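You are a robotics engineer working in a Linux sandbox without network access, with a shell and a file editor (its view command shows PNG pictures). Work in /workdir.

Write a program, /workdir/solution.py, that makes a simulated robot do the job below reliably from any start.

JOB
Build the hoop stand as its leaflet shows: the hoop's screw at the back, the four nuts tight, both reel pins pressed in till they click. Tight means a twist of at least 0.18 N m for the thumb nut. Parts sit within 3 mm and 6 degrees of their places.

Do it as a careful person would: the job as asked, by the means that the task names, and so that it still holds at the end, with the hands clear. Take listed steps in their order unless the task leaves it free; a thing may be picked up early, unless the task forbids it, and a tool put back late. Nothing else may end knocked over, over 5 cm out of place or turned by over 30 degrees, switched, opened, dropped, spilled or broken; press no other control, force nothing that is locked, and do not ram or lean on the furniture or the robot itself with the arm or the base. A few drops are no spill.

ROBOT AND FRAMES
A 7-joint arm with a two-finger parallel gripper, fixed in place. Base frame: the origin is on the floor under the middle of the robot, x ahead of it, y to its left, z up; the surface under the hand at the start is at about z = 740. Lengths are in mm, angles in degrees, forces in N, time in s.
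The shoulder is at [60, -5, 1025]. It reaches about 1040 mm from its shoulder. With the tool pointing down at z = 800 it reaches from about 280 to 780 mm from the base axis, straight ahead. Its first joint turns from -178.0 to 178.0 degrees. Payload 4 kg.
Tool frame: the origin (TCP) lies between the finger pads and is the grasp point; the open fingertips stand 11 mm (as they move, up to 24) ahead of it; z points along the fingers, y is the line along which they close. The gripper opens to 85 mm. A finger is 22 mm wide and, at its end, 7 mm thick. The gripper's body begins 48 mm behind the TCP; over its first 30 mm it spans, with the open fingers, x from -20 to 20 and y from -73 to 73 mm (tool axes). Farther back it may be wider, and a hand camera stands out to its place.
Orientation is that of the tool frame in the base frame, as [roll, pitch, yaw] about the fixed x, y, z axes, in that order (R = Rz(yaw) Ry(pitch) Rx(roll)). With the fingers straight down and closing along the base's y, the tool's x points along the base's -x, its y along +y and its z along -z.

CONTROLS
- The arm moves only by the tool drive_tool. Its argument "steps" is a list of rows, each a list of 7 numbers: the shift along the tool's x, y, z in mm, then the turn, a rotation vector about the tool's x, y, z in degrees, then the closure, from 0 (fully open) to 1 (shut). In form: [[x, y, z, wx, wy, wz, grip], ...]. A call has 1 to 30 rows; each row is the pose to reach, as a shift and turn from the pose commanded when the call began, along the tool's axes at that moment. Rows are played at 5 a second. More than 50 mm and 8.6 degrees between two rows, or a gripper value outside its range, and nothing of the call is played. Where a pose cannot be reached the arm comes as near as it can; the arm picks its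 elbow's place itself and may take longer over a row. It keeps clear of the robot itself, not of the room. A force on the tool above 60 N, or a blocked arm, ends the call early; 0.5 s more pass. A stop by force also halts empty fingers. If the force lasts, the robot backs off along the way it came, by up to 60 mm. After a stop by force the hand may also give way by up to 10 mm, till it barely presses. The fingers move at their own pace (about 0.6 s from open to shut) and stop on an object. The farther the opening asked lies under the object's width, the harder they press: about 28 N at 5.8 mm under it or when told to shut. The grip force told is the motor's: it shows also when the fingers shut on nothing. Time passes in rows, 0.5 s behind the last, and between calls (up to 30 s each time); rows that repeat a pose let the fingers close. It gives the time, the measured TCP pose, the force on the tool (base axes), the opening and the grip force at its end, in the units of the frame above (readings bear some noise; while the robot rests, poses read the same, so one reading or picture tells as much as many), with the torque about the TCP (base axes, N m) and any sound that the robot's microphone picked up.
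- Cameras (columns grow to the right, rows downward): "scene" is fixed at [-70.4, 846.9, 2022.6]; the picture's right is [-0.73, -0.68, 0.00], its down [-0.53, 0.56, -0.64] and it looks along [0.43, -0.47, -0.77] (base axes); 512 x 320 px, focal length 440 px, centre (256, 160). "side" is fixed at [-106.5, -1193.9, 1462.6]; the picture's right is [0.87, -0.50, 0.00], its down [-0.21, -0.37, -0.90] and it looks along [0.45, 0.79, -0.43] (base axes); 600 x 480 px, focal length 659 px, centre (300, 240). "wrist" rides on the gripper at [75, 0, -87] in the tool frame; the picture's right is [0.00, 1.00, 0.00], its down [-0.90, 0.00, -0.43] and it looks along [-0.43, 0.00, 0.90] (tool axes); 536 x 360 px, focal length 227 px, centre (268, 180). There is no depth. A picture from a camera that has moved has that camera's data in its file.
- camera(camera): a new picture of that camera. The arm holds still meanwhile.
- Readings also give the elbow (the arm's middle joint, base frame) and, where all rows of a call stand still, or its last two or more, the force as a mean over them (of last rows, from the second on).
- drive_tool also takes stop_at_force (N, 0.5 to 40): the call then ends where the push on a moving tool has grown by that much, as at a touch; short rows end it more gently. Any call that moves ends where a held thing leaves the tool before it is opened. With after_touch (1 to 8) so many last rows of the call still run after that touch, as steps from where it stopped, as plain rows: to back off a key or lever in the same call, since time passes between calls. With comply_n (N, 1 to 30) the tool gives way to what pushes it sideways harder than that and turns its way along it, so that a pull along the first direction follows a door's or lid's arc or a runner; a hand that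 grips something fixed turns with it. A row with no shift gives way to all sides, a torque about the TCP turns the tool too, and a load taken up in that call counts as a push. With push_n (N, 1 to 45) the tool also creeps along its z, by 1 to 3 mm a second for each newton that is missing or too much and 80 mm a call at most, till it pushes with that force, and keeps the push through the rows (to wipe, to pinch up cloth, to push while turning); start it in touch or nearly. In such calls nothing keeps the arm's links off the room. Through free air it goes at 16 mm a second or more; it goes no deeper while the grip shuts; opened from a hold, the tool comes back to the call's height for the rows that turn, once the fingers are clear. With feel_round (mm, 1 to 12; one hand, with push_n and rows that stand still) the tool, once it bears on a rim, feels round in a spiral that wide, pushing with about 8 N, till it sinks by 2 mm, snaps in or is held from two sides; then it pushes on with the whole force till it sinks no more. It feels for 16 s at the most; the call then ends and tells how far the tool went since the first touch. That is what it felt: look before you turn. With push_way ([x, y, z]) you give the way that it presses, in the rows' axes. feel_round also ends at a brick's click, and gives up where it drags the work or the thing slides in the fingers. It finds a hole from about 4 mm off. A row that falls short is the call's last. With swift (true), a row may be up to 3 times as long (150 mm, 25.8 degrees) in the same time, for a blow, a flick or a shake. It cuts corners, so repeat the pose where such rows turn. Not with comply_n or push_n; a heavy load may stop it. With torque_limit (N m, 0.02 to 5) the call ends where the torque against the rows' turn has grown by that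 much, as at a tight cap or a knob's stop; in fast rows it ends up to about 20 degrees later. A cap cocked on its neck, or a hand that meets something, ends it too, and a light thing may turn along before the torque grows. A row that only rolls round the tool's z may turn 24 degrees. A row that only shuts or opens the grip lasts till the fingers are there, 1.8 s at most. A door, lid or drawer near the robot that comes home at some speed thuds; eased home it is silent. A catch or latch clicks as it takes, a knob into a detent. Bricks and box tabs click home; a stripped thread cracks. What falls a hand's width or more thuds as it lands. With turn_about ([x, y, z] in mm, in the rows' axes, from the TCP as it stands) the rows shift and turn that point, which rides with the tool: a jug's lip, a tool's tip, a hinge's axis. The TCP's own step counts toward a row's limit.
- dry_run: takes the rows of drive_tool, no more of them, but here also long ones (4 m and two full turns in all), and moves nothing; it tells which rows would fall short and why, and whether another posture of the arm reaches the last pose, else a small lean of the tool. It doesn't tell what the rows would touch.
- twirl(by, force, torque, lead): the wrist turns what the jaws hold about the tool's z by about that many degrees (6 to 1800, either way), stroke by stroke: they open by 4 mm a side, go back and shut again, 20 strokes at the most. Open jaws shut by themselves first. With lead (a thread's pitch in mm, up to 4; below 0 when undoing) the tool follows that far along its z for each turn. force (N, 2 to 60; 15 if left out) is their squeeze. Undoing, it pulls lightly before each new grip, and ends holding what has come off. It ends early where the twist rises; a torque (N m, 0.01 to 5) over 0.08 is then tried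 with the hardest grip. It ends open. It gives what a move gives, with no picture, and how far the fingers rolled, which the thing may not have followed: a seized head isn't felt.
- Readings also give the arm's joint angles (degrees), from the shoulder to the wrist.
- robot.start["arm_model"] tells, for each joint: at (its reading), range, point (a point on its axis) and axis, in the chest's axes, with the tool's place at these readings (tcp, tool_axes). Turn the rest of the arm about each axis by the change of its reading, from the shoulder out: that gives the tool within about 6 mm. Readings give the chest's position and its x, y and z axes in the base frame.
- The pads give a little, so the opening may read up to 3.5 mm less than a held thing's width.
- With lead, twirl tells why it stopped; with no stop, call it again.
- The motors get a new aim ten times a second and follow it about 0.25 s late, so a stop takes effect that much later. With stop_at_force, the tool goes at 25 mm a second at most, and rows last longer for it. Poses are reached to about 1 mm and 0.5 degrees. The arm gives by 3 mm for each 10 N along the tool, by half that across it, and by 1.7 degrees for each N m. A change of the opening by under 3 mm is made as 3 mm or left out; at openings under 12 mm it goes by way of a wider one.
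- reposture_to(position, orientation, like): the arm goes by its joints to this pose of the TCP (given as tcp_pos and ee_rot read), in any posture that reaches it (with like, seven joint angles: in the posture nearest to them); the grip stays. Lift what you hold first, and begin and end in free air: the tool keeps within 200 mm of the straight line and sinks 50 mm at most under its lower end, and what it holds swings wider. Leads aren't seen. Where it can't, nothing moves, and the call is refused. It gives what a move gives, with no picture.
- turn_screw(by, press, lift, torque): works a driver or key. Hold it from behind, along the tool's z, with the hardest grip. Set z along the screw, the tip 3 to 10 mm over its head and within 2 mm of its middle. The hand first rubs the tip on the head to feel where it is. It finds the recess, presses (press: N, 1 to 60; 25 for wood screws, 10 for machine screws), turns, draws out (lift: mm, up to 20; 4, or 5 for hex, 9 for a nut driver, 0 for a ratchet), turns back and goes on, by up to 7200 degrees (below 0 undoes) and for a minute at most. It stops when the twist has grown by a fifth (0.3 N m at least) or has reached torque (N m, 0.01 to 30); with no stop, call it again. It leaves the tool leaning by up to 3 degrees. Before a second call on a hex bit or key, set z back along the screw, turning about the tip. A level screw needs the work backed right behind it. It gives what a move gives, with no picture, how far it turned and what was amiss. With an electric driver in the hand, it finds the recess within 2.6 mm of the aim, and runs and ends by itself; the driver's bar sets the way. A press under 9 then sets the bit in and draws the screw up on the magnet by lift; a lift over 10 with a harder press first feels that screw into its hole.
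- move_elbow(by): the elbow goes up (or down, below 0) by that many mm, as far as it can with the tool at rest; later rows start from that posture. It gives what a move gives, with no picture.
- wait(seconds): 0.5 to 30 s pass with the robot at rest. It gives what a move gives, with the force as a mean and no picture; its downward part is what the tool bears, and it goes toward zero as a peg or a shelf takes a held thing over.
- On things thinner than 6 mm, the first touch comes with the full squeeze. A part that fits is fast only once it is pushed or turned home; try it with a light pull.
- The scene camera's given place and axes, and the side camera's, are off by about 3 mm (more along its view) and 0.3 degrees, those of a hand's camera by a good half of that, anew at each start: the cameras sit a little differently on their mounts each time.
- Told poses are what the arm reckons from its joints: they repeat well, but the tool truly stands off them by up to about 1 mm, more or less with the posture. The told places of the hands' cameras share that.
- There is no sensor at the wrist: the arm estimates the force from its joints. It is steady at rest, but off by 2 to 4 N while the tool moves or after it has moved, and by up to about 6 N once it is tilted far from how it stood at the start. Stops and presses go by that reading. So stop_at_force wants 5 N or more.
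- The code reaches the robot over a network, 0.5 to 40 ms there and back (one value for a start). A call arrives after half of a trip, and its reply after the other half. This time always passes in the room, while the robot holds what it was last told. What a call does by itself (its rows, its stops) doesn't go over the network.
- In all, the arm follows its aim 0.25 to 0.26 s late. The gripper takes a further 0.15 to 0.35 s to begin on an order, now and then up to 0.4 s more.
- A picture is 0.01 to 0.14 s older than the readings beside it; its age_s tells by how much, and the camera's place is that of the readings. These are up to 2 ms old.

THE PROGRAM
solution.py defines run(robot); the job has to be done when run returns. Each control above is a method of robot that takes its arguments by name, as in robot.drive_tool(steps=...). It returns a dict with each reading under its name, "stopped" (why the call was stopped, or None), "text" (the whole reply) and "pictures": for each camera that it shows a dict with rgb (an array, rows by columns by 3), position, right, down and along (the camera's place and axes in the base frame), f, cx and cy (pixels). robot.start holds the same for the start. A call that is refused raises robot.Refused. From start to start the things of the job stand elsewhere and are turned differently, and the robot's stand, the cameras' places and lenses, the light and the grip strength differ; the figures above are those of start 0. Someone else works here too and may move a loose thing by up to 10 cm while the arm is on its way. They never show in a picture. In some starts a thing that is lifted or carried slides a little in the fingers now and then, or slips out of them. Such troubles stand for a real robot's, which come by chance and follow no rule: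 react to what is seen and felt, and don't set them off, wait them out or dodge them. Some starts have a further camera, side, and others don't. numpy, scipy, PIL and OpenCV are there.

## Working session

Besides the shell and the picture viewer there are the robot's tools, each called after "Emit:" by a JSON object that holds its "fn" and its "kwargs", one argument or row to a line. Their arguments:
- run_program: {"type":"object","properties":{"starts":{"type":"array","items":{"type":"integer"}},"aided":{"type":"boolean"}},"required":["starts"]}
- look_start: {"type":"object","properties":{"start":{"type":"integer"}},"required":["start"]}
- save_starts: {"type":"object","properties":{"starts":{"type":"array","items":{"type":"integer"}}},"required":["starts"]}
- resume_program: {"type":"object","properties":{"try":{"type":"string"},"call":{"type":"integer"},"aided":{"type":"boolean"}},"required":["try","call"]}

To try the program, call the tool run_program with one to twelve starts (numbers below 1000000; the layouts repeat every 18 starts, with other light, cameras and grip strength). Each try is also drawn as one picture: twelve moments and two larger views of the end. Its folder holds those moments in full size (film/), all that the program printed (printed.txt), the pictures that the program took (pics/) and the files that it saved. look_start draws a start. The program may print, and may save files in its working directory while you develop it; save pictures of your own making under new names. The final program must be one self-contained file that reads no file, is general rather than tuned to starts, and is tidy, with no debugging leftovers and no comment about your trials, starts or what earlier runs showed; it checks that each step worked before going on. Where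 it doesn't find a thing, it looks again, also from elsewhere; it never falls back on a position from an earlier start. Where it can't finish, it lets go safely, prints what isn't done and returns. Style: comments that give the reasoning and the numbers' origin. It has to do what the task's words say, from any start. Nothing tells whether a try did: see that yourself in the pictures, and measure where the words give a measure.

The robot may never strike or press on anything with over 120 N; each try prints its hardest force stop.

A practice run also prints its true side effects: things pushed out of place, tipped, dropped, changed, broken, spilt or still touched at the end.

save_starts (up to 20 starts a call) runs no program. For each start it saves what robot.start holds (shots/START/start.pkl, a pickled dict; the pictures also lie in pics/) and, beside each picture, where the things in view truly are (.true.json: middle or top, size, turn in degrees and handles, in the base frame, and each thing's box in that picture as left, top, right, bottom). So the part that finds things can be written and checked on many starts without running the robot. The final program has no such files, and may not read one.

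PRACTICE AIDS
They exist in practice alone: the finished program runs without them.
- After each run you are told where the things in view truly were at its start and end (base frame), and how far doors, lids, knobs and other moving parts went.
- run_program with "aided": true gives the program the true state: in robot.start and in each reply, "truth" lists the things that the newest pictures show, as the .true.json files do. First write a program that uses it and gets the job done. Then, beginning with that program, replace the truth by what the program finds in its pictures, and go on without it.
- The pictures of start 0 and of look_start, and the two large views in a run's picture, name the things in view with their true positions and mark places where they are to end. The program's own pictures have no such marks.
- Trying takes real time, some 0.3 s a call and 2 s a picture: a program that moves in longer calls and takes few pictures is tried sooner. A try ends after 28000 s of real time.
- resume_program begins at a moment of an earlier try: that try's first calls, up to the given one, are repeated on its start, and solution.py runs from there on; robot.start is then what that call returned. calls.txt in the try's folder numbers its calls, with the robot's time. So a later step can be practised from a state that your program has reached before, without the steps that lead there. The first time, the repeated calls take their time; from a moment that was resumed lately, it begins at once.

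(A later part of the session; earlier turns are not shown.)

```bash
cd /workdir; cat src/g_job.py
```

```text
# ---------------------------------------------------------------- the job

# A nut (pitch 1) meets the clamp ring after some 2050 to 2160 degrees. Up to RUN_DOWN it turns freely and
# may be spun fast; on a tight nut a fast stroke would fling the stand about.
RUN_DOWN, HOME = 1920, 2160
STROKE = 240  # what the last joint has to spare to both sides of its middle, with the elbow still well up


def seats():
    """The leaflet's steps. Heights over the table: base 22, pillars 77, seat ring 86, hoop 102, rods 123.

    A nut sinks 6 onto its stud before the thread takes it; a pin's stub is 10 long and tight in its hole.
    """
    return ([Seat(PILLAR, rod, 22, 101, 15) for rod in RODS]
            + [Seat(SEAT, MIDDLE, 77, 46, 15), Seat(HOOP, MIDDLE, 86, 6, 2.2), Seat(CLAMP, MIDDLE, 102, 21, 6)]
            + [Seat(NUT, rod, 117, 6, 2.2) for rod in RODS]
            + [Seat(PIN, hole, 12, 10, 7, force=12) for hole in (BACK_HOLE, MIDDLE_HOLE)]
            + [Seat(GREEN, MIDDLE_HOLE, 32, 50, 12), Seat(PURPLE, BACK_HOLE, 32, 50, 12), Seat(CUSHION, RECESS, 12, 10, 5)])


class Job:
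    """The steps of the work. While a part is `held`, `hold` is its latest measured pose in the tool frame."""

    def __init__(self, robot):
        self.arm, self.seats, self.scene = Arm(robot), seats(), View(robot.start["pictures"]["scene"])
        self.world = self.planner = self.front = self.held = self.grip = self.hold = None
        self.moved_aside = []

    # -------- moving and looking

    def travel(self, goal):
        """Straight up, over, and straight down to the goal."""
        arm = self.arm
        if arm.joints[5] < -40:  # the wrist has flipped over, which costs the last joint its range
            self.straighten()
        poses = self.planner.route(goal, self.held, self.hold)
        note('travel', goal.p, 'top', max(pose.p[2] for pose in poses))  #DEV
        free = arm.pose.gap(poses[0])[0] < 1 or arm.line(poses[0])
        if abs(arm.joints[2]) > 30:  # the elbow has sagged to one side
            arm.call("move_elbow", by=200)
        free = free and arm.drive(poses[:0:-2][::-1])
        if free and arm.pose.gap(poses[-1])[0] > 8:
            arm.call("move_elbow", by=200)
            free = arm.line(poses[-1])
        if not free or arm.pose.gap(poses[-1])[0] > 8 or (poses[-1].gap(goal)[0] > 1 and not arm.line(goal)):
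            raise Trouble("the arm did not get to its pose")

    def look(self, target=None):
        view = self.world.adopt(self.arm.view())
        note('look', PICTURES[0], self.arm.pose.p)  #DEV
        if self.held:
            self.held.pose = self.arm.pose @ self.hold
        snapshot(self)  #DEV
        self.world.review(view, target, self.held)
        return view

    def views_from(self, poses):
        views = []
        for pose in poses:
            if self.planner.price(pose, 85, 0) < 0.1:
                self.travel(pose)
                views.append(self.arm.view())
                if self.world: snapshot(self)  #DEV
        return views

    def sweep(self):
        """Pictures of the whole table, from two arcs that pass over the leaflet."""
        arcs = ((440, 1180, 10, (55, 20, -20, -55)), (700, 1200, 20, (-50, -17, 17, 50)))
        return self.views_from(
            viewpoint(self.arm.chain.foot + radius * heading(self.front + turn) + height * UP, self.front + turn, tilt)
            for radius, height, tilt, turns in arcs for turn in turns)

    def circle(self, place, spread=0.0):
        """Closer pictures of one place with the hand turned four ways, from `spread` to each side so that heights show."""
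        foot, poses = self.arm.chain.foot, []
        for turn, side, height, tilt in ((0, -0.6, 1080, 20), (120, 1, 1030, 0), (40, 1, 1000, -10), (-120, 1, 1030, 0)):
            yaw = bearing(place - foot) + turn
            eye = np.clip(apart(place, foot), 380, 680) * heading(yaw - turn) + side * spread * heading(yaw)
            poses.append(viewpoint(foot + eye + height * UP, yaw, tilt))
        return self.views_from(poses)

    def outlook(self):
        """A pose high over the table's near side, clear of everything on it."""
        return viewpoint(self.arm.chain.foot + 440 * heading(self.front) + 1180 * UP, self.front, 10)

    def straighten(self):
        """Brings the elbow straight up, whatever the arm's posture. If that is refused, the posture has to do."""
        self.arm.lift(max(1090 - self.arm.pose.p[2], 0))
        with contextlib.suppress(Trouble):
            self.arm.reposture(self.outlook())

    def survey(self):
        """Finds the table in the scene camera's picture and all else with the hand camera."""
        self.planner = Planner(self.arm, World([self.scene]))
        self.front = bearing(self.planner.world.centre - self.arm.chain.foot[:2])
        self.arm.jaws(85)
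        self.straighten()
        views = self.sweep()
        self.world = self.planner.world = world = World(views)
        world.search(views, [BASE, LEAFLET])
        if not world.all(BASE):
            raise Trouble("the stand's base is not in sight")
        close = [world.adopt(view) for view in self.circle(world.base.pose.p)]
        if not world.calibrate(close):
            raise Trouble("the stand's base could not be measured")
        world.search([world.adopt(view) for view in views + close])

    def find(self, kind):
        """The loose things of a kind: any that fell onto the stand, then the nearest.

        If one is missing, it looks where that was, then at the whole table, then, unless there is
        another to go on with, closely at each part of the table.
        """
        def loose():
            return [thing for thing in world.all(kind) if not thing.lost and thing.place is None]

        world, foot, views = self.world, self.arm.chain.foot, []
        places = [thing.pose.p for thing in world.all(kind) if thing.lost][:1]
        corners = [foot + radius * heading(self.front + turn) for turn in (45, 0, -45) for radius in (380, 680)]
        for attempt, place in enumerate(places + [None] + corners):
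            if kind not in world.missing() or (attempt > len(places) and loose()):
                break
            self.arm.jaws(85)
            del views[4:]  # the first, close pictures may hold a faint likeness that proves the best
            for view in self.sweep() if place is None else self.circle(place, 90):
                world.notice_losses(world.adopt(view))
                views.append(view)
            note('find', kind.name, place, PICTURES[0], len(views))  #DEV
            world.search(views, fallen=None if kind is BASE else kind, bar=CLEAR if attempt < len(places) else PLAIN)
        if not loose():
            raise Impasse(f"a {kind.name} is not to be found")
        return sorted(loose(), key=lambda thing: (not kind.raised(thing.pose), apart(thing.pose.p, foot)))

    # -------- taking and putting down

    def approach(self, thing, grip, seat=None):
        """Brings the open jaws round a thing after a close look at it; returns the grip as it is then."""
        arm = self.arm
        for _ in range(4):
            arm.jaws(grip.opening)
            self.travel(self.planner.lookout(grip))
            self.look(thing)
            if thing.lost:
                raise Trouble(f"the {thing.kind.name} is not where it was")
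            planned, grip = grip, self.planner.grip(thing, seat, steady=True)
            if grip is None:
                raise Trouble(f"there is no room to grip the {thing.kind.name}")
            note('grip', thing.kind.name, thing.pose, grip.pose.p, 'yaw', bearing(grip.pose.R[:, 1]) + 90, 'tilt', grip.tilt, 'w', grip.width, grip.opening, 'slant', grip.slant)  #DEV
            if np.less(planned.pose.gap(grip.pose), (15, 25)).all():
                break
        if grip.opening != planned.opening:
            arm.jaws(grip.opening)
        hover = grip.pose.shifted(45 * UP)
        if not np.less(arm.pose.gap(hover), (25, 8)).all():
            self.travel(hover)
        arm.settle(hover, 1.0)
        # The force estimate drifts in motion, so only a second stop is taken as a touch.
        if arm.sink(grip.pose, 7) > 2 and arm.sink(grip.pose, 7) > 2:
            thing.failures.append(grip.pose)
            arm.lift(45)
            raise Trouble(f"the fingers met something beside the {thing.kind.name}")
        arm.settle(grip.pose, 0.4 if thing.place else 0.8)
        return grip

    def take(self, thing, grip, seat=None):
        arm = self.arm
        grip = self.approach(thing, grip, seat)
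        arm.jaws(0)
        if not -4.5 < arm.width - grip.width < 4:
            thing.failures.append(grip.pose)
            if arm.width < 1.5:
                thing.lost = True
                self.world.mirages.append(thing.pose)
            self.let_go(grip.opening)
            raise Trouble(f"the jaws did not shut on the {thing.kind.name}")
        # The jaws centre the part between them; the tool's other errors stay.
        grip.hold = grip.hold.shifted(-grip.pose.inverse()(arm.pose.p) * [1, 0, 1])
        self.held, self.grip, self.hold, arm.span = thing, grip, grip.hold, arm.width
        thing.place, thing.faint = None, False
        arm.drive(self.planner.way_inland(thing))  # nothing is lifted high beside the drop to the floor

    def let_go(self, opening):
        self.arm.jaws(min(opening, 85))
        self.held = None
        self.arm.lift(75)

    def gauge(self, view):
        """Measures the held part: as it was gripped, unless only a slide between the pads fits. False if neither does."""
        tcp, kind = self.arm.pose, self.held.kind
        # Flat pads let a part slide along them and swing about the tool's y. A ring's curved wall may also twist.
        roll, twist, twists = (1.0, 1.5, (0, 10, -10)) if kind.wall else (0.2, 0.2, (0,))
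        pads = tcp @ Pose([0, 0, tip_ahead(self.arm.width) - 10])

        def fit(pose, leeway, windows):
            return fit_edges([view], kind, pose, leeway, windows, pads, lenient=True)

        firm = fit(tcp @ self.grip.hold, [1.0, 0.7, 0.3, 0.2, 0.7, twist], (4, 2.5, 1.5, 1.5))
        note('  gauge', kind.name, 'firm', firm.share, firm.count, (tcp @ self.grip.hold).step_to(firm.pose))  #DEV
        if firm.share < 0.5:
            poses = [pads.stepped([0, 0, down, 0, swing, turn]) @ pads.inverse() @ firm.pose
                     for down in (0, 5) for swing in (0, 10, -10, 20, -20) for turn in twists]
            for _ in range(3 if kind.wall else 1):  # a fit from far off gets only part of the way
                fits = sorted((fit(pose, [4, 0.7, 6, roll, 8, 3 * twist], (10, 6, 3, 1.5, 1.5)) for pose in poses),
                              key=lambda way: -way.count)
                slid, poses = fits[0], [way.pose for way in fits[:3]]
            note('  slid', slid.share, slid.count, pads.step_to(slid.pose @ (tcp @ self.grip.hold).inverse() @ pads))  #DEV
            if slid.share > 0.45 and slid.count > 1.5 * firm.count + 3:
                self.grip.hold = self.hold = tcp.inverse() @ slid.pose
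                return True
        if firm.share > 0.3:
            self.hold = tcp.inverse() @ firm.pose
        return firm.share > 0.3

    def aim(self, place, height, strict=False):
        """Brings the held part `height` over place(), by pictures. Returns the tool's pose with the part there.

        If strict, it does not go on with a part that it could not measure.
        """
        goal = place() @ self.hold.inverse()
        for _ in range(4):
            high = goal.shifted((height + 14) * UP)
            if not np.less(self.arm.pose.gap(high), (20, 12)).all():
                self.travel(high)
            else:
                self.arm.settle(high, 1.0)
            if not self.gauge(self.look()) and strict:
                raise Trouble(f"the {self.held.kind.name} hangs askew in the fingers")
            before, goal = goal, place() @ self.hold.inverse()
            if np.less(before.gap(goal), (2.5, 2.5)).all():
                break
            if self.planner.price(goal.shifted(height * UP), self.arm.width, 0, self.held) == np.inf:
                raise Trouble(f"the {self.held.kind.name} has swung too far in the fingers")
        self.arm.settle(goal.shifted(height * UP))
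        return goal

    def put_down(self):
        """Sets the held part on free table, or failing that back where it was taken."""
        thing, grip = self.held, self.grip
        pose = self.planner.resting_place(thing, grip)
        note('put down', thing.kind.name, pose)  #DEV
        if pose:
            goal = self.aim(lambda: pose, 10)
        else:
            goal, pose = grip.pose, grip.part
            thing.failures.append(goal)
            self.travel(goal.shifted(25 * UP))
        self.arm.press(goal, 5, stride=3)
        thing.pose = pose
        self.let_go(grip.width + 12)

    # -------- building in

    def feel_in(self, seat, goal, pitch, probes):
        """Lowers the part. Where it catches at the mouth, it tries the points of a sunflower spiral in turn.

        Once threaded it can only catch on a shoulder, as under a rod's stud. Rubbing to and fro both
        ways then takes its bore over the middle, where it drops in.
        """
        arm, force, highest = self.arm, seat.force, 0.0
        for probe in range(1, probes + 1):
            left = arm.press(Pose([*arm.pose.p[:2], goal.p[2]], goal.R), force)
            note('  probe', left, (arm.pose.p - goal.p)[:2])  #DEV
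            if left < seat.slack:
                return True
            highest = max(highest, left)
            if seat.kind is PIN and left < highest - 1.3:  # pushes on the same wood end within 1 mm of each other
                arm.lift(20)
                raise Trouble("the reel pin gives way in the fingers")
            if left < seat.depth - 6:
                force, pressed = 12, Pose(arm.pose.p - 2 * UP, goal.R)
                arm.drive([pressed.shifted(by * heading(40 * probe + way))
                           for way in (0, 90) for by in (0.7, 1.4, 2, 1, 0, -1, -2, -1.3, -0.6, 0)])
            else:
                arm.lift(3)
                aside = goal.p + pitch * np.sqrt(probe) * heading(137.5 * probe)
                arm.settle(Pose([*aside[:2], arm.pose.p[2]], goal.R), 0.35)
        arm.line(goal.shifted((seat.depth + 12) * UP))
        return False

    def insert(self, seat, place):
        thing, arm = self.held, self.arm
        arm.sounds = ""
        for pitch, probes in ((0.55, 9), (0.75, 16)):
            # A ring that is lowered askew may be knocked out of the fingers and catch on the rods.
            goal = self.aim(lambda: self.world.base.pose @ place, seat.depth + 6, strict=bool(thing.kind.wall))
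            if self.world.base.lost:
                raise Trouble("the stand's base is not where it was")
            if self.feel_in(seat, goal, pitch, probes):
                break
        else:
            raise Trouble(f"the {thing.kind.name} would not go in")
        if thing.kind is PIN:  # it clicks at about 15 N
            left = arm.press(Pose([*arm.pose.p[:2], goal.p[2]], goal.R), 24, stride=2)
            note('  pressed', left, arm.sounds)  #DEV
            place = place if "snap" in arm.sounds else place.shifted(max(left, 0) * UP)
        seat.part, seat.done = thing, thing.kind is not NUT and (thing.kind is not PIN or "snap" in arm.sounds)
        thing.place, thing.pose = place, self.world.base.pose @ place
        self.let_go(self.grip.width + 10)

    def choose(self, seat):
        """A part for this seat and a grip on it. If all lie in tight spots, a neighbour is moved aside first."""
        things = self.find(seat.kind)
        for nut, stud in itertools.product(things, self.seats):  # pulling it off again would lift the whole stand
            if nut.kind is stud.kind is NUT and not stud.part and np.linalg.norm(self.world.base.pose(stud.pose.p) - nut.pose.p) < 3:
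                stud.part, nut.place = nut, stud.pose
                raise Trouble("a thumb nut has dropped onto a stud and is left there")
        plans = [(thing, self.planner.grip(thing, seat)) for thing in things]
        plans = sorted(((thing, grip) for thing, grip in plans if grip), key=lambda plan: plan[1].crowding > TIGHT_SPOT)
        if not plans or plans[0][1].crowding > TIGHT_SPOT:
            other, grip = self.planner.hindrance(things[0], seat)
            if other and other not in self.moved_aside:
                note('ASIDE', other.kind.name)  #DEV
                self.take(other, grip)
                self.moved_aside.append(other)
                self.put_down()
                return self.choose(seat)
        if not plans:
            things[0].lost = True  # so that it is looked at again from close by
            raise Trouble(f"there is no room to grip a {seat.kind.name}")
        return plans[0]

    def fill(self, seat):
        """Fetches a part and builds it in. One that can't be gripped as its seat needs is first set down elsewhere."""
        if seat.part:
            return self.confirm(seat)
        self.find(BASE)
        thing, grip = self.choose(seat)
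        for _ in range(3):
            self.take(thing, grip, seat)
            place = self.planner.seating(thing, self.grip, seat)[1] if self.grip.slant <= seat.kind.tilt else None
            if place:
                self.insert(seat, place)
                return self.confirm(seat)
            self.put_down()
            grip = self.planner.grip(thing, seat)
            if grip is None:
                break
        raise Trouble(f"no grip on the {seat.kind.name} suits its place")

    def confirm(self, seat):
        """Checks in pictures that the part sits in its place; if not, it counts as loose again.

        Most parts have too little play to sit askew. The hoop may, so it gets pictures from all round.
        """
        thing, kind = seat.part, seat.kind

        def measure(views):
            return fit_edges(views, kind, thing.pose, [1.5, 1.5, 1.5, 1, 1, 1.5], (6, 3, 1.5, 1.5), lenient=True)

        fit = measure([self.look()])
        note('CONFIRM', kind.name, fit.share, fit.count, thing.pose.step_to(fit.pose))  #DEV
        if fit.share < 0.35 or kind is HOOP:
            fit = measure([self.world.adopt(view) for view in self.circle(thing.pose.p)])
            note('CONFIRM2', kind.name, fit.share, fit.count, thing.pose.step_to(fit.pose))  #DEV
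        askew = kind is HOOP and abs(wrap(fit.pose.yaw - self.world.base.pose.yaw)) > 3.5
        if fit.share < 0.25 or askew:
            seat.part, seat.done, thing.place = None, False, None
            thing.pose, thing.lost = Pose.flat(*thing.pose.p, fit.pose.yaw), fit.share < 0.25
            raise Trouble(f"the {kind.name} does not sit in its place")

    def reach_for(self, seat):
        """Brings the open jaws, upright, round a part that is built in."""
        self.find(BASE)
        seat.part.lost = False
        grip = self.planner.grip(seat.part)
        if grip is None:
            raise Trouble(f"there is no room to grip the {seat.kind.name}")
        return self.approach(seat.part, grip)

    def regrip(self):
        """Takes a new grip on a nut, so that a STROKE is left to turn."""
        arm = self.arm
        arm.jaws(33)
        arm.roll_to(STROKE / 2)
        arm.jaws(0)
        if abs(arm.width - NUT.grip[0]) > 3:
            self.let_go(45)
            raise Trouble("the jaws did not shut on the thumb nut")

    def turn(self, seat, by, stride):
        """Turns the gripped nut and follows it down its thread."""
        down = (min(seat.turned + by, HOME) - min(seat.turned, HOME)) / 360
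        seat.turned += by
        seat.part.place = seat.part.place.shifted(-down * UP)
        seat.part.pose = seat.part.pose.shifted(-down * UP)
        self.arm.roll(by, stride, lead=down * 360 / by)

    def leave_nut(self):
        self.arm.jaws(37)
        self.arm.lift(20)
        self.arm.roll_to(0)
        self.arm.lift(55)

    def run_down(self, seat):
        """Spins a nut down to just over the clamp ring. What a stop leaves undone is done slowly later."""
        self.reach_for(seat)
        while seat.turned < RUN_DOWN:
            self.regrip()
            self.turn(seat, STROKE, 16)
            if self.arm.stopped:
                break
        self.leave_nut()

    def turn_till_slip(self, seat):
        """One slow stroke, which ends early when the pads have slipped over two of the nut's twelve knurls.

        At the full squeeze that takes 0.25 N m or more, against the 0.18 asked for. The wrist's own
        torque reading is too noisy to tell, but the opening rises and falls with each knurl that
        passes, and stays as it is while the nut follows. Returns about how far the nut followed.
        """
        self.regrip()
        widths = [self.arm.width]
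        twists = []  #DEV
        while 5 * len(widths) <= STROKE and not seat.done:
            self.turn(seat, 5, 5)
            widths.append(self.arm.width)
            twists.append(round(self.arm.twist, 2))  #DEV
            ways = np.sign(np.diff(widths))
            seat.done = np.count_nonzero(np.diff(ways[ways != 0])) >= 3
        note('RIPPLE', seat.turned, widths, 'twist', twists)  #DEV
        return 5 * max(len(widths) - 1 - 14 * seat.done, 0)  # the two knurls take up to 14 steps

    def make_tight(self, seat):
        """Turns a nut until it is tight. Returns whether it gave by more than a knurl."""
        self.reach_for(seat)
        seat.done, followed = False, 0
        while not seat.done and followed < 1440:
            followed += self.turn_till_slip(seat)
        self.leave_nut()
        note('SCREW', seat.turned, seat.done, followed)  #DEV
        if not seat.done:
            raise Impasse("a thumb nut turns and turns without getting tight")
        return followed > 30

    def tighten(self, nuts):
        """Goes round the nuts crosswise. One that gives may ease the others, so these are then tried again."""
        settled = 0
        for seat in nuts * 4:
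            fresh = not seat.done
            gave = self.persist(self.make_tight, seat)
            settled = 1 if fresh or gave else settled + 1
            if settled == len(nuts):
                return
        raise Impasse("the thumb nuts do not stay tight")

    def click(self, seat):
        """Presses a pin that has not clicked yet again, harder and with the hand upright."""
        grip = self.reach_for(seat)
        self.arm.jaws(0)
        self.arm.sounds = ""
        self.arm.press(grip.pose.shifted(-10 * UP), 34, stride=2)
        seat.done = "snap" in self.arm.sounds
        seat.part.place = seat.pose
        self.let_go(grip.opening)

    # -------- the whole

    def recover(self):
        """Empties the hand after a mishap. A part that slipped out is no longer an obstacle where it hung."""
        if self.held and self.arm.span:
            self.arm.call("wait", seconds=1.0)
            self.put_down()
        elif self.held:
            self.held.pose, self.held.lost, self.held = Pose(self.arm.pose.p * [1, 1, 0]), True, None
        if self.world and abs(self.arm.joints[2]) > 80:  # from here move_elbow would go the wrong way round
            self.arm.jaws(45)
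            self.straighten()

    def persist(self, step, *arguments):
        """Does a step, and after a mishap does it again."""
        for _ in range(8):
            try:
                self.recover()
                return step(*arguments)
            except Trouble as trouble:
                print(f"Trying again: {trouble}.")
                note('TROUBLE', trouble)  #DEV
        raise Impasse("the same step keeps failing")

    def build(self):
        self.persist(self.survey)
        nuts = [seat for seat in self.seats if seat.kind is NUT]
        for index, seat in enumerate(self.seats):
            if index in SKIP: continue  #DEV
            note('STEP', index, seat.kind.name, 'call', CALLS[0])  #DEV
            self.persist(self.fill, seat)
            if seat.kind is NUT:
                if 'twirl' in SKIP: seat.done = True; continue  #DEV
                # A nut tightened alone would tip the clamp ring, so all four are run down first.
                self.persist(self.run_down, seat)
                if seat is nuts[-1]:
                    self.tighten(nuts[::-1])
            elif not seat.done:
                self.persist(self.click, seat)

    def withdraw(self):
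        """Sets down what is held and takes the hand clear."""
        try:
            self.recover()
        except Trouble:
            if self.arm.span:  # lower it straight down until it rests on something
                self.arm.press(self.arm.pose.shifted((TABLE - self.arm.pose.p[2]) * UP), 6)
                self.let_go(self.grip.width + 12)
        if self.world:
            self.travel(self.outlook())


def run(robot):
    LOG[0] = open('log.txt', 'w')  #DEV
    job = Job(robot)
    try:
        job.build()
    except Impasse as impasse:
        print(f"Stopped: {impasse}.")
    try:
        job.withdraw()
    except (Trouble, Impasse) as trouble:
        print(f"The hand could not be taken clear: {trouble}.")
    undone = [seat.kind.name for seat in job.seats if not seat.done]
    print("Not done: " + ", ".join(undone) + "." if undone else "The hoop stand is built.")
    note('END', CALLS[0]); pickle.dump(SNAPS, open('snaps.pkl', 'wb'))  #DEV
```

```bash
cd /workdir; cat src/a_geom.py src/a_zdev.py src/b_parts.py
```

```text
"""Builds the hoop stand in the order of its leaflet.

The hand camera surveys the table and keeps a model of every thing on it. Each part is gripped
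where that model leaves room, measured again in the fingers over its place, and lowered by feel.
Lengths are in mm, angles in degrees, forces in N.
"""
import contextlib
import functools
import itertools

import cv2
import numpy as np
from scipy.ndimage import map_coordinates
from scipy.spatial.transform import Rotation

TABLE = 740.0
UP = np.array([0.0, 0.0, 1.0])


class Trouble(Exception):
    """A step went wrong; it is worth a fresh look and another try."""


class Impasse(Exception):
    """The job cannot go on."""


# ---------------------------------------------------------------- geometry

def rot(vector):
    """Rotation matrix of a rotation vector."""
    return cv2.Rodrigues(np.radians(np.asarray(vector, float)))[0]


def rotvec(matrix):
    return Rotation.from_matrix(matrix).as_rotvec(degrees=True)


def wrap(angle, period=360.0):
    return (angle + period / 2) % period - period / 2


def heading(angle):
    angle = np.radians(angle)
    return np.stack([np.cos(angle), np.sin(angle), 0 * angle], -1)


def bearing(vector):
    return float(np.degrees(np.arctan2(vector[1], vector[0])))


def apart(a, b):
    """Distance between two places as seen from above."""
    return float(np.hypot(a[0] - b[0], a[1] - b[1]))


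class Pose:
    """A rigid frame: origin p, and axes in the columns of R."""

    def __init__(self, p, R=None):
        self.p = np.array(p, float)
        self.R = np.eye(3) if R is None else np.array(R, float)

    @staticmethod
    def flat(x, y, z, yaw=0.0):
        return Pose([x, y, z], rot([0, 0, yaw]))

    def __call__(self, points):
        return np.asarray(points, float) @ self.R.T + self.p

    def __matmul__(self, other):
        return Pose(self(other.p), self.R @ other.R)

    def inverse(self):
        return Pose(-self.R.T @ self.p, self.R.T)

    def shifted(self, by):
        return Pose(self.p + by, self.R)

    def stepped(self, step):
        """This frame after a shift and a turn (six numbers) along its own axes."""
        return self @ Pose(step[:3], rot(step[3:]))

    def step_to(self, other):
        between = self.inverse() @ other
        return np.r_[between.p, rotvec(between.R)]

    def gap(self, other):
        """Distance and angle to another frame."""
        step = self.step_to(other)
        return np.linalg.norm(step[:3]), np.linalg.norm(step[3:])

    @property
    def yaw(self):
        return bearing(self.R[:, 0])

    @property
    def lean(self):
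        """Angle between the frame's z and the vertical."""
        return float(np.degrees(np.arccos(np.clip(self.R[2, 2], -1, 1))))

    @property
    def lying(self):
        return 45 < self.lean < 135
import sys, pickle, time  #DEV
LOG = [sys.stdout]  #DEV
CLOCK = [0.0]  #DEV
def fmt(x):  #DEV
    if isinstance(x, Pose): return '<%.1f %.1f %.1f y%.1f l%.1f>' % (*x.p, x.yaw, x.lean)  #DEV
    if isinstance(x, np.ndarray): return '[' + ' '.join('%.2f' % v for v in x.ravel()) + ']'  #DEV
    if isinstance(x, (float, np.floating)): return '%.2f' % x  #DEV
    return str(x)  #DEV
def note(*x):  #DEV
    if LOG[0]: print('%.0f' % CLOCK[0], *map(fmt, x), file=LOG[0], flush=True)  #DEV
MERITS = []  #DEV
PICTURES, CALLS, SNAPS, SKIP = [0], [0], {}, set()  #DEV
def trace(control, arguments, reply):  #DEV
    CLOCK[0] = reply['time']; CALLS[0] += 1  #DEV
    options = {k: v for k, v in arguments.items() if k != 'steps'}  #DEV
    if control != 'wait': note('      .', CALLS[0], control[:5], len(arguments.get('steps', '')), options or '', reply['tcp_pos'], reply['ee_rot'], 'F', reply['wrist_force'], 'w', reply['grip_width'], 'j3,7', reply['joint angles'][2], reply['joint angles'][6], (reply['stopped'] or '')[:70], reply.get('heard') or '', reply.get('fingers rolled', ''))  #DEV
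def snapshot(job):  #DEV
    SNAPS[PICTURES[0]] = dict(tcp=(job.arm.pose.p, job.arm.pose.R), w=job.arm.width, mount=job.world.mount, mat=job.world.mat, held=job.held and job.held.kind.name, hold=job.held and (job.grip.hold.p, job.grip.hold.R),  #DEV
        things=[(t.kind.name, t.pose.p, t.pose.R, t.lost, t.place is not None) for t in job.world.things])  #DEV
    if LOG[0] not in (None, sys.stdout): pickle.dump(SNAPS, open('snaps.pkl', 'wb'))  #DEV


# ---------------------------------------------------------------- shapes of the parts

class Solid:
    """An upright prism in a part's frame: round, perhaps with a bore, or oblong with these half sides."""

    def __init__(self, colour, low, high, radius=0.0, bore=0.0, half=None, at=(0, 0)):
        self.colour, self.low, self.high, self.radius, self.bore = colour, low, high, radius, bore
        self.half, self.at = half, np.r_[at, 0.0]
        if half is None:
            self.outward = heading(np.linspace(0, 360, max(24, int(1.6 * radius)), endpoint=False))
            self.rim = self.corners = self.at + radius * self.outward
            self.inner = self.at + bore * self.outward
            if bore:
                self.rim, self.outward = np.vstack([self.rim, self.inner]), np.vstack([self.outward, -self.outward])
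        else:
            sides = [(angle, along) for angle in (0, 90, 180, 270)
                     for length in [half[angle % 180 == 0]] for along in np.linspace(-length, length, int(length / 2) + 4)[1:-1]]
            angles, along = np.array(sides).T
            self.outward = heading(angles)
            self.rim = self.at + self.outward * np.r_[half, 0] + heading(angles + 90) * along[:, None]
            self.corners = self.at + np.array([[1, 1, 0], [-1, 1, 0], [-1, -1, 0], [1, -1, 0]]) * np.r_[half, 0]

    def distance(self, points):
        """From each point to the surface; below zero inside."""
        x, y, z = np.moveaxis(points - self.at, -1, 0)
        gaps = [np.maximum(self.low - z, z - self.high)]
        if self.half is not None:
            gaps += [np.abs(x) - self.half[0], np.abs(y) - self.half[1]]
        else:
            r = np.hypot(x, y)
            gaps.append(np.maximum(r - self.radius, self.bore - r) if self.bore else r - self.radius)
        return np.linalg.norm(np.maximum(gaps, 0), axis=0) + np.minimum(np.max(gaps, 0), 0)

    def ends(self, plan):
        return np.array([plan + self.low * UP, plan + self.high * UP])

    def outline(self, eye):
        """Rows of (point, way out of the material, way along the edge) on the outline seen from eye.

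        An edge belongs to the outline where just one of its two faces is turned to the eye. A flat side
        seen at 2 to 11 degrees is left out: it is a strip a few pixels wide, and either edge may be the plainer.
        """
        beyond = ((eye - self.rim) * self.outward).sum(1)
        strip = (self.half is not None) & (np.abs(beyond / np.linalg.norm(eye - self.rim, axis=1) - 0.11) < 0.08)
        rows = []
        for z, side in ((self.high, 1), (self.low, -1)):
            rim = np.stack([self.rim + z * UP, self.outward + side * UP, np.cross(UP, self.outward)], 1)
            rows += list(rim[((beyond > 0) != (side * (eye[2] - z) > 0)) & ~strip])
        if self.half is None and apart(eye, self.at) > self.radius:
            spread = np.degrees(np.arccos(self.radius / apart(eye, self.at)))
            for way in heading(bearing(eye - self.at) + np.array([spread, -spread])):
                rows += [[self.at + self.radius * way + z * UP, way, UP] for z in np.arange(self.low + 2, self.high - 1, 2.5)]
        return np.reshape(rows, (-1, 3, 3))


class Kind:
    """A kind of thing: its solids, the mouths (x, y, z, radius) of its holes, and how it is handled.

    period: the turn about its z after which it looks the same, 0 if it is round. mark: a colour
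    that tells it from others. grip: width and height of the place to pinch, and the height under
    which the fingertips may not go. wall: for a ring, the radius of that place and its bearings.
    tilt: how far the hand may lean when it puts the part in. lying: its pose on its side.
    reversible: either end may be its foot.
    """

    def __init__(self, name, solids, holes=(), count=1, period=0, mark=None, grip=None, wall=None,
                 tilt=0, lying=None, reversible=False):
        self.name, self.solids, self.count, self.period, self.mark = name, solids, count, period, mark
        self.grip, self.wall, self.tilt, self.lying, self.reversible = grip, wall, tilt, lying, reversible
        self.holes = [Solid(None, z, z, radius, at=(x, y)) for x, y, z, radius in holes]
        self.colours = sorted({solid.colour for solid in solids if solid.colour})
        self.colour, self.dyed = "+".join(self.colours), mark in ("green", "purple", "red")
        self.height = max(solid.high for solid in solids if solid.colour)
        self.middle = UP * self.height / 2
        self.inverted = Pose(self.height * UP, rot([180, 0, 0]))
        self.points = np.vstack([end for solid in solids for end in solid.ends(solid.corners)])
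        self.size = np.linalg.norm(self.points - self.middle, axis=1).max()
        # Random points in its body and in the air 3 to 8 from it. sign: a colour, and where it shows and doesn't.
        self.cloud = np.random.default_rng(0).uniform(self.points.min(0) - 8, self.points.max(0) + 8, (30000, 3))
        self.core = self.inside(self.colours)
        self.sign = self.colour, self.core, self.cloud[np.abs(self.distance(self.cloud) - 5.5) < 2.5][:120]

    def distance(self, points, colours=None):
        return np.min([solid.distance(points) for solid in self.solids if colours is None or solid.colour in colours], 0)

    def inside(self, colours):
        return self.cloud[self.distance(self.cloud, colours) < 0][:100]

    def contains(self, points):
        """Whether each point is in its body and not in line with one of its holes."""
        return np.all([self.distance(points, self.colours) < 0]
                      + [np.hypot(*(points - hole.at).T[:2]) > hole.radius for hole in self.holes], 0)

    def ground(self, pose):
        """Height of its lowest point in this pose."""
        return pose(self.points)[:, 2].min()

    def raised(self, pose):
        """Whether it rests on something as high as the base, and so is not seen against the mat."""
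        return self.ground(pose) > TABLE + 15


def on_side(height, radius, slope=0.0):
    """A round part lying along x with its foot ahead, the axis sloping down from the foot."""
    R = rot([0, -90 - slope, 0])
    return Pose(UP * radius - R[:, 2] * height, R)


def ring(name, colour, bore, hole, wall, rim=()):
    solids = [Solid(colour, 0, 9, 74, bore), *rim] + [Solid(colour, 0, 9, 14, at=lug) for lug in LUGS]
    return Kind(name, solids, [(*lug, 9, hole) for lug in LUGS], period=90, grip=(74 - bore, 4, 2), tilt=3,
                wall=(wall, [side + off for side in (0, 90, 180, 270) for off in (0, -14, 14)]))


def reel(colour):
    solids = [Solid("wood", 0, 4, 16), Solid(colour, 4, 38, 15.5), Solid("wood", 38, 42, 16)]
    return Kind(colour + " reel", solids, [(0, 0, 42, 3.8), (0, 0, 0, 3.8)], mark=colour, grip=(32, 30, 8), tilt=21,
                lying=on_side(21, 16), reversible=True)


# The kit's sizes, measured in close pictures. In the base's frame x runs toward the reels and y
# to the back; its board stands on feet. The rods are 6 thick; they are given as 10 so that no
# point of the hand misses them.
LUGS = [(60, 60), (-60, -60), (-60, 60), (60, -60)]
MIDDLE = np.array([-40, 0])
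RODS = MIDDLE + LUGS
BACK_HOLE, MIDDLE_HOLE, RECESS = (100, 62), (100, 8), (100, -56)

# The leaflet is known by its foot, at y = 0; it leans back by 29 degrees, here as six steps.
LEAFLET = Kind("leaflet", [Solid("other", 0, 2, half=(210, 30), at=(0, 30))]
               + [Solid(None, 0, 45 * k + 45, half=(210, 120 - 12.5 * k), at=(0, 120 + 12.5 * k)) for k in range(6)],
               period=360)
BASE = Kind("base", [Solid("wood", 2, 22, half=(135, 95))] + [Solid(None, 22, 123, 5, at=rod) for rod in RODS],
            [(*BACK_HOLE, 22, 3.1), (*MIDDLE_HOLE, 22, 3.1), (*RECESS, 22, 22.7)], period=180)
BLOCK = Kind("pin block", [Solid("wood", 0, 20, half=(50, 25))], [(-25, 0, 20, 3.6), (25, 0, 20, 3.6)], period=180,
             grip=(50, 10, 6))
SEAT = ring("seat ring", "cream", 55.5, 3.55, 64.75, [Solid("cream", 0, 13, 74, 68.4)])
CLAMP = ring("clamp ring", "teal", 58.5, 3.65, 66.25)
HOOP = Kind("hoop", [Solid("wood", 0, 16, 66, 62), Solid("wood", 2, 16, 62, 58), Solid("cream", 1, 2, 58),
                     Solid("brass", 6.5, 14.5, half=(3, 6), at=(-7, 72)), Solid("brass", 6.5, 14.5, half=(3, 6), at=(7, 72)),
                     Solid("brass", 8.5, 12.5, half=(4.2, 3.4), at=(16, 73))], period=360, mark="brass",
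            grip=(8, 10, 6), wall=(62, range(135, 406, 15)), tilt=11)
HOOP.sign = "cream", HOOP.inside(["cream"]), HOOP.inside(["wood"])  # its rim is lost against the board, its cloth is not
HOOP_SCREW = np.vstack([solid.at + 0.7 * (solid.rim - solid.at) + 12 * UP for solid in HOOP.solids if solid.colour == "brass"])
PILLAR = Kind("pillar", [Solid("wood", 0, 55, 11.7)], [(0, 0, 55, 3.45), (0, 0, 0, 3.45)], count=4,
              grip=(24, 44, 8), tilt=11, lying=on_side(27.5, 12), reversible=True)
NUT = Kind("thumb nut", [Solid("brass", 0, 4.6, 7), Solid("brass", 4.6, 14, 12.1)], [(0, 0, 14, 3.1), (0, 0, 0, 3.1)],
           count=4, grip=(25, 9, 3), tilt=3, lying=on_side(7, 12.1))
PIN = Kind("reel pin", [Solid("cream", 0, 10, 3), Solid("cream", 10, 20, 9), Solid("cream", 20, 70, 3)], count=2,
           grip=(6, 48, 22), tilt=50, lying=on_side(20, 9, 7))
GREEN, PURPLE = reel("green"), reel("purple")
CUSHION = Kind("pincushion", [Solid("wood", 0, 22, 22)]
               + [Solid("red", 22, 22 + z, 21 * np.sqrt(1 - (z / 18) ** 2)) for z in (3, 7, 11, 14, 16.5)],
               mark="red", grip=(44, 20, 13), tilt=21, lying=on_side(11, 22))

# Large things are looked for first, so that their pixels cannot be taken for small ones.
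KINDS = [BASE, LEAFLET, HOOP, SEAT, CLAMP, BLOCK, CUSHION, GREEN, PURPLE, PILLAR, NUT, PIN]
```

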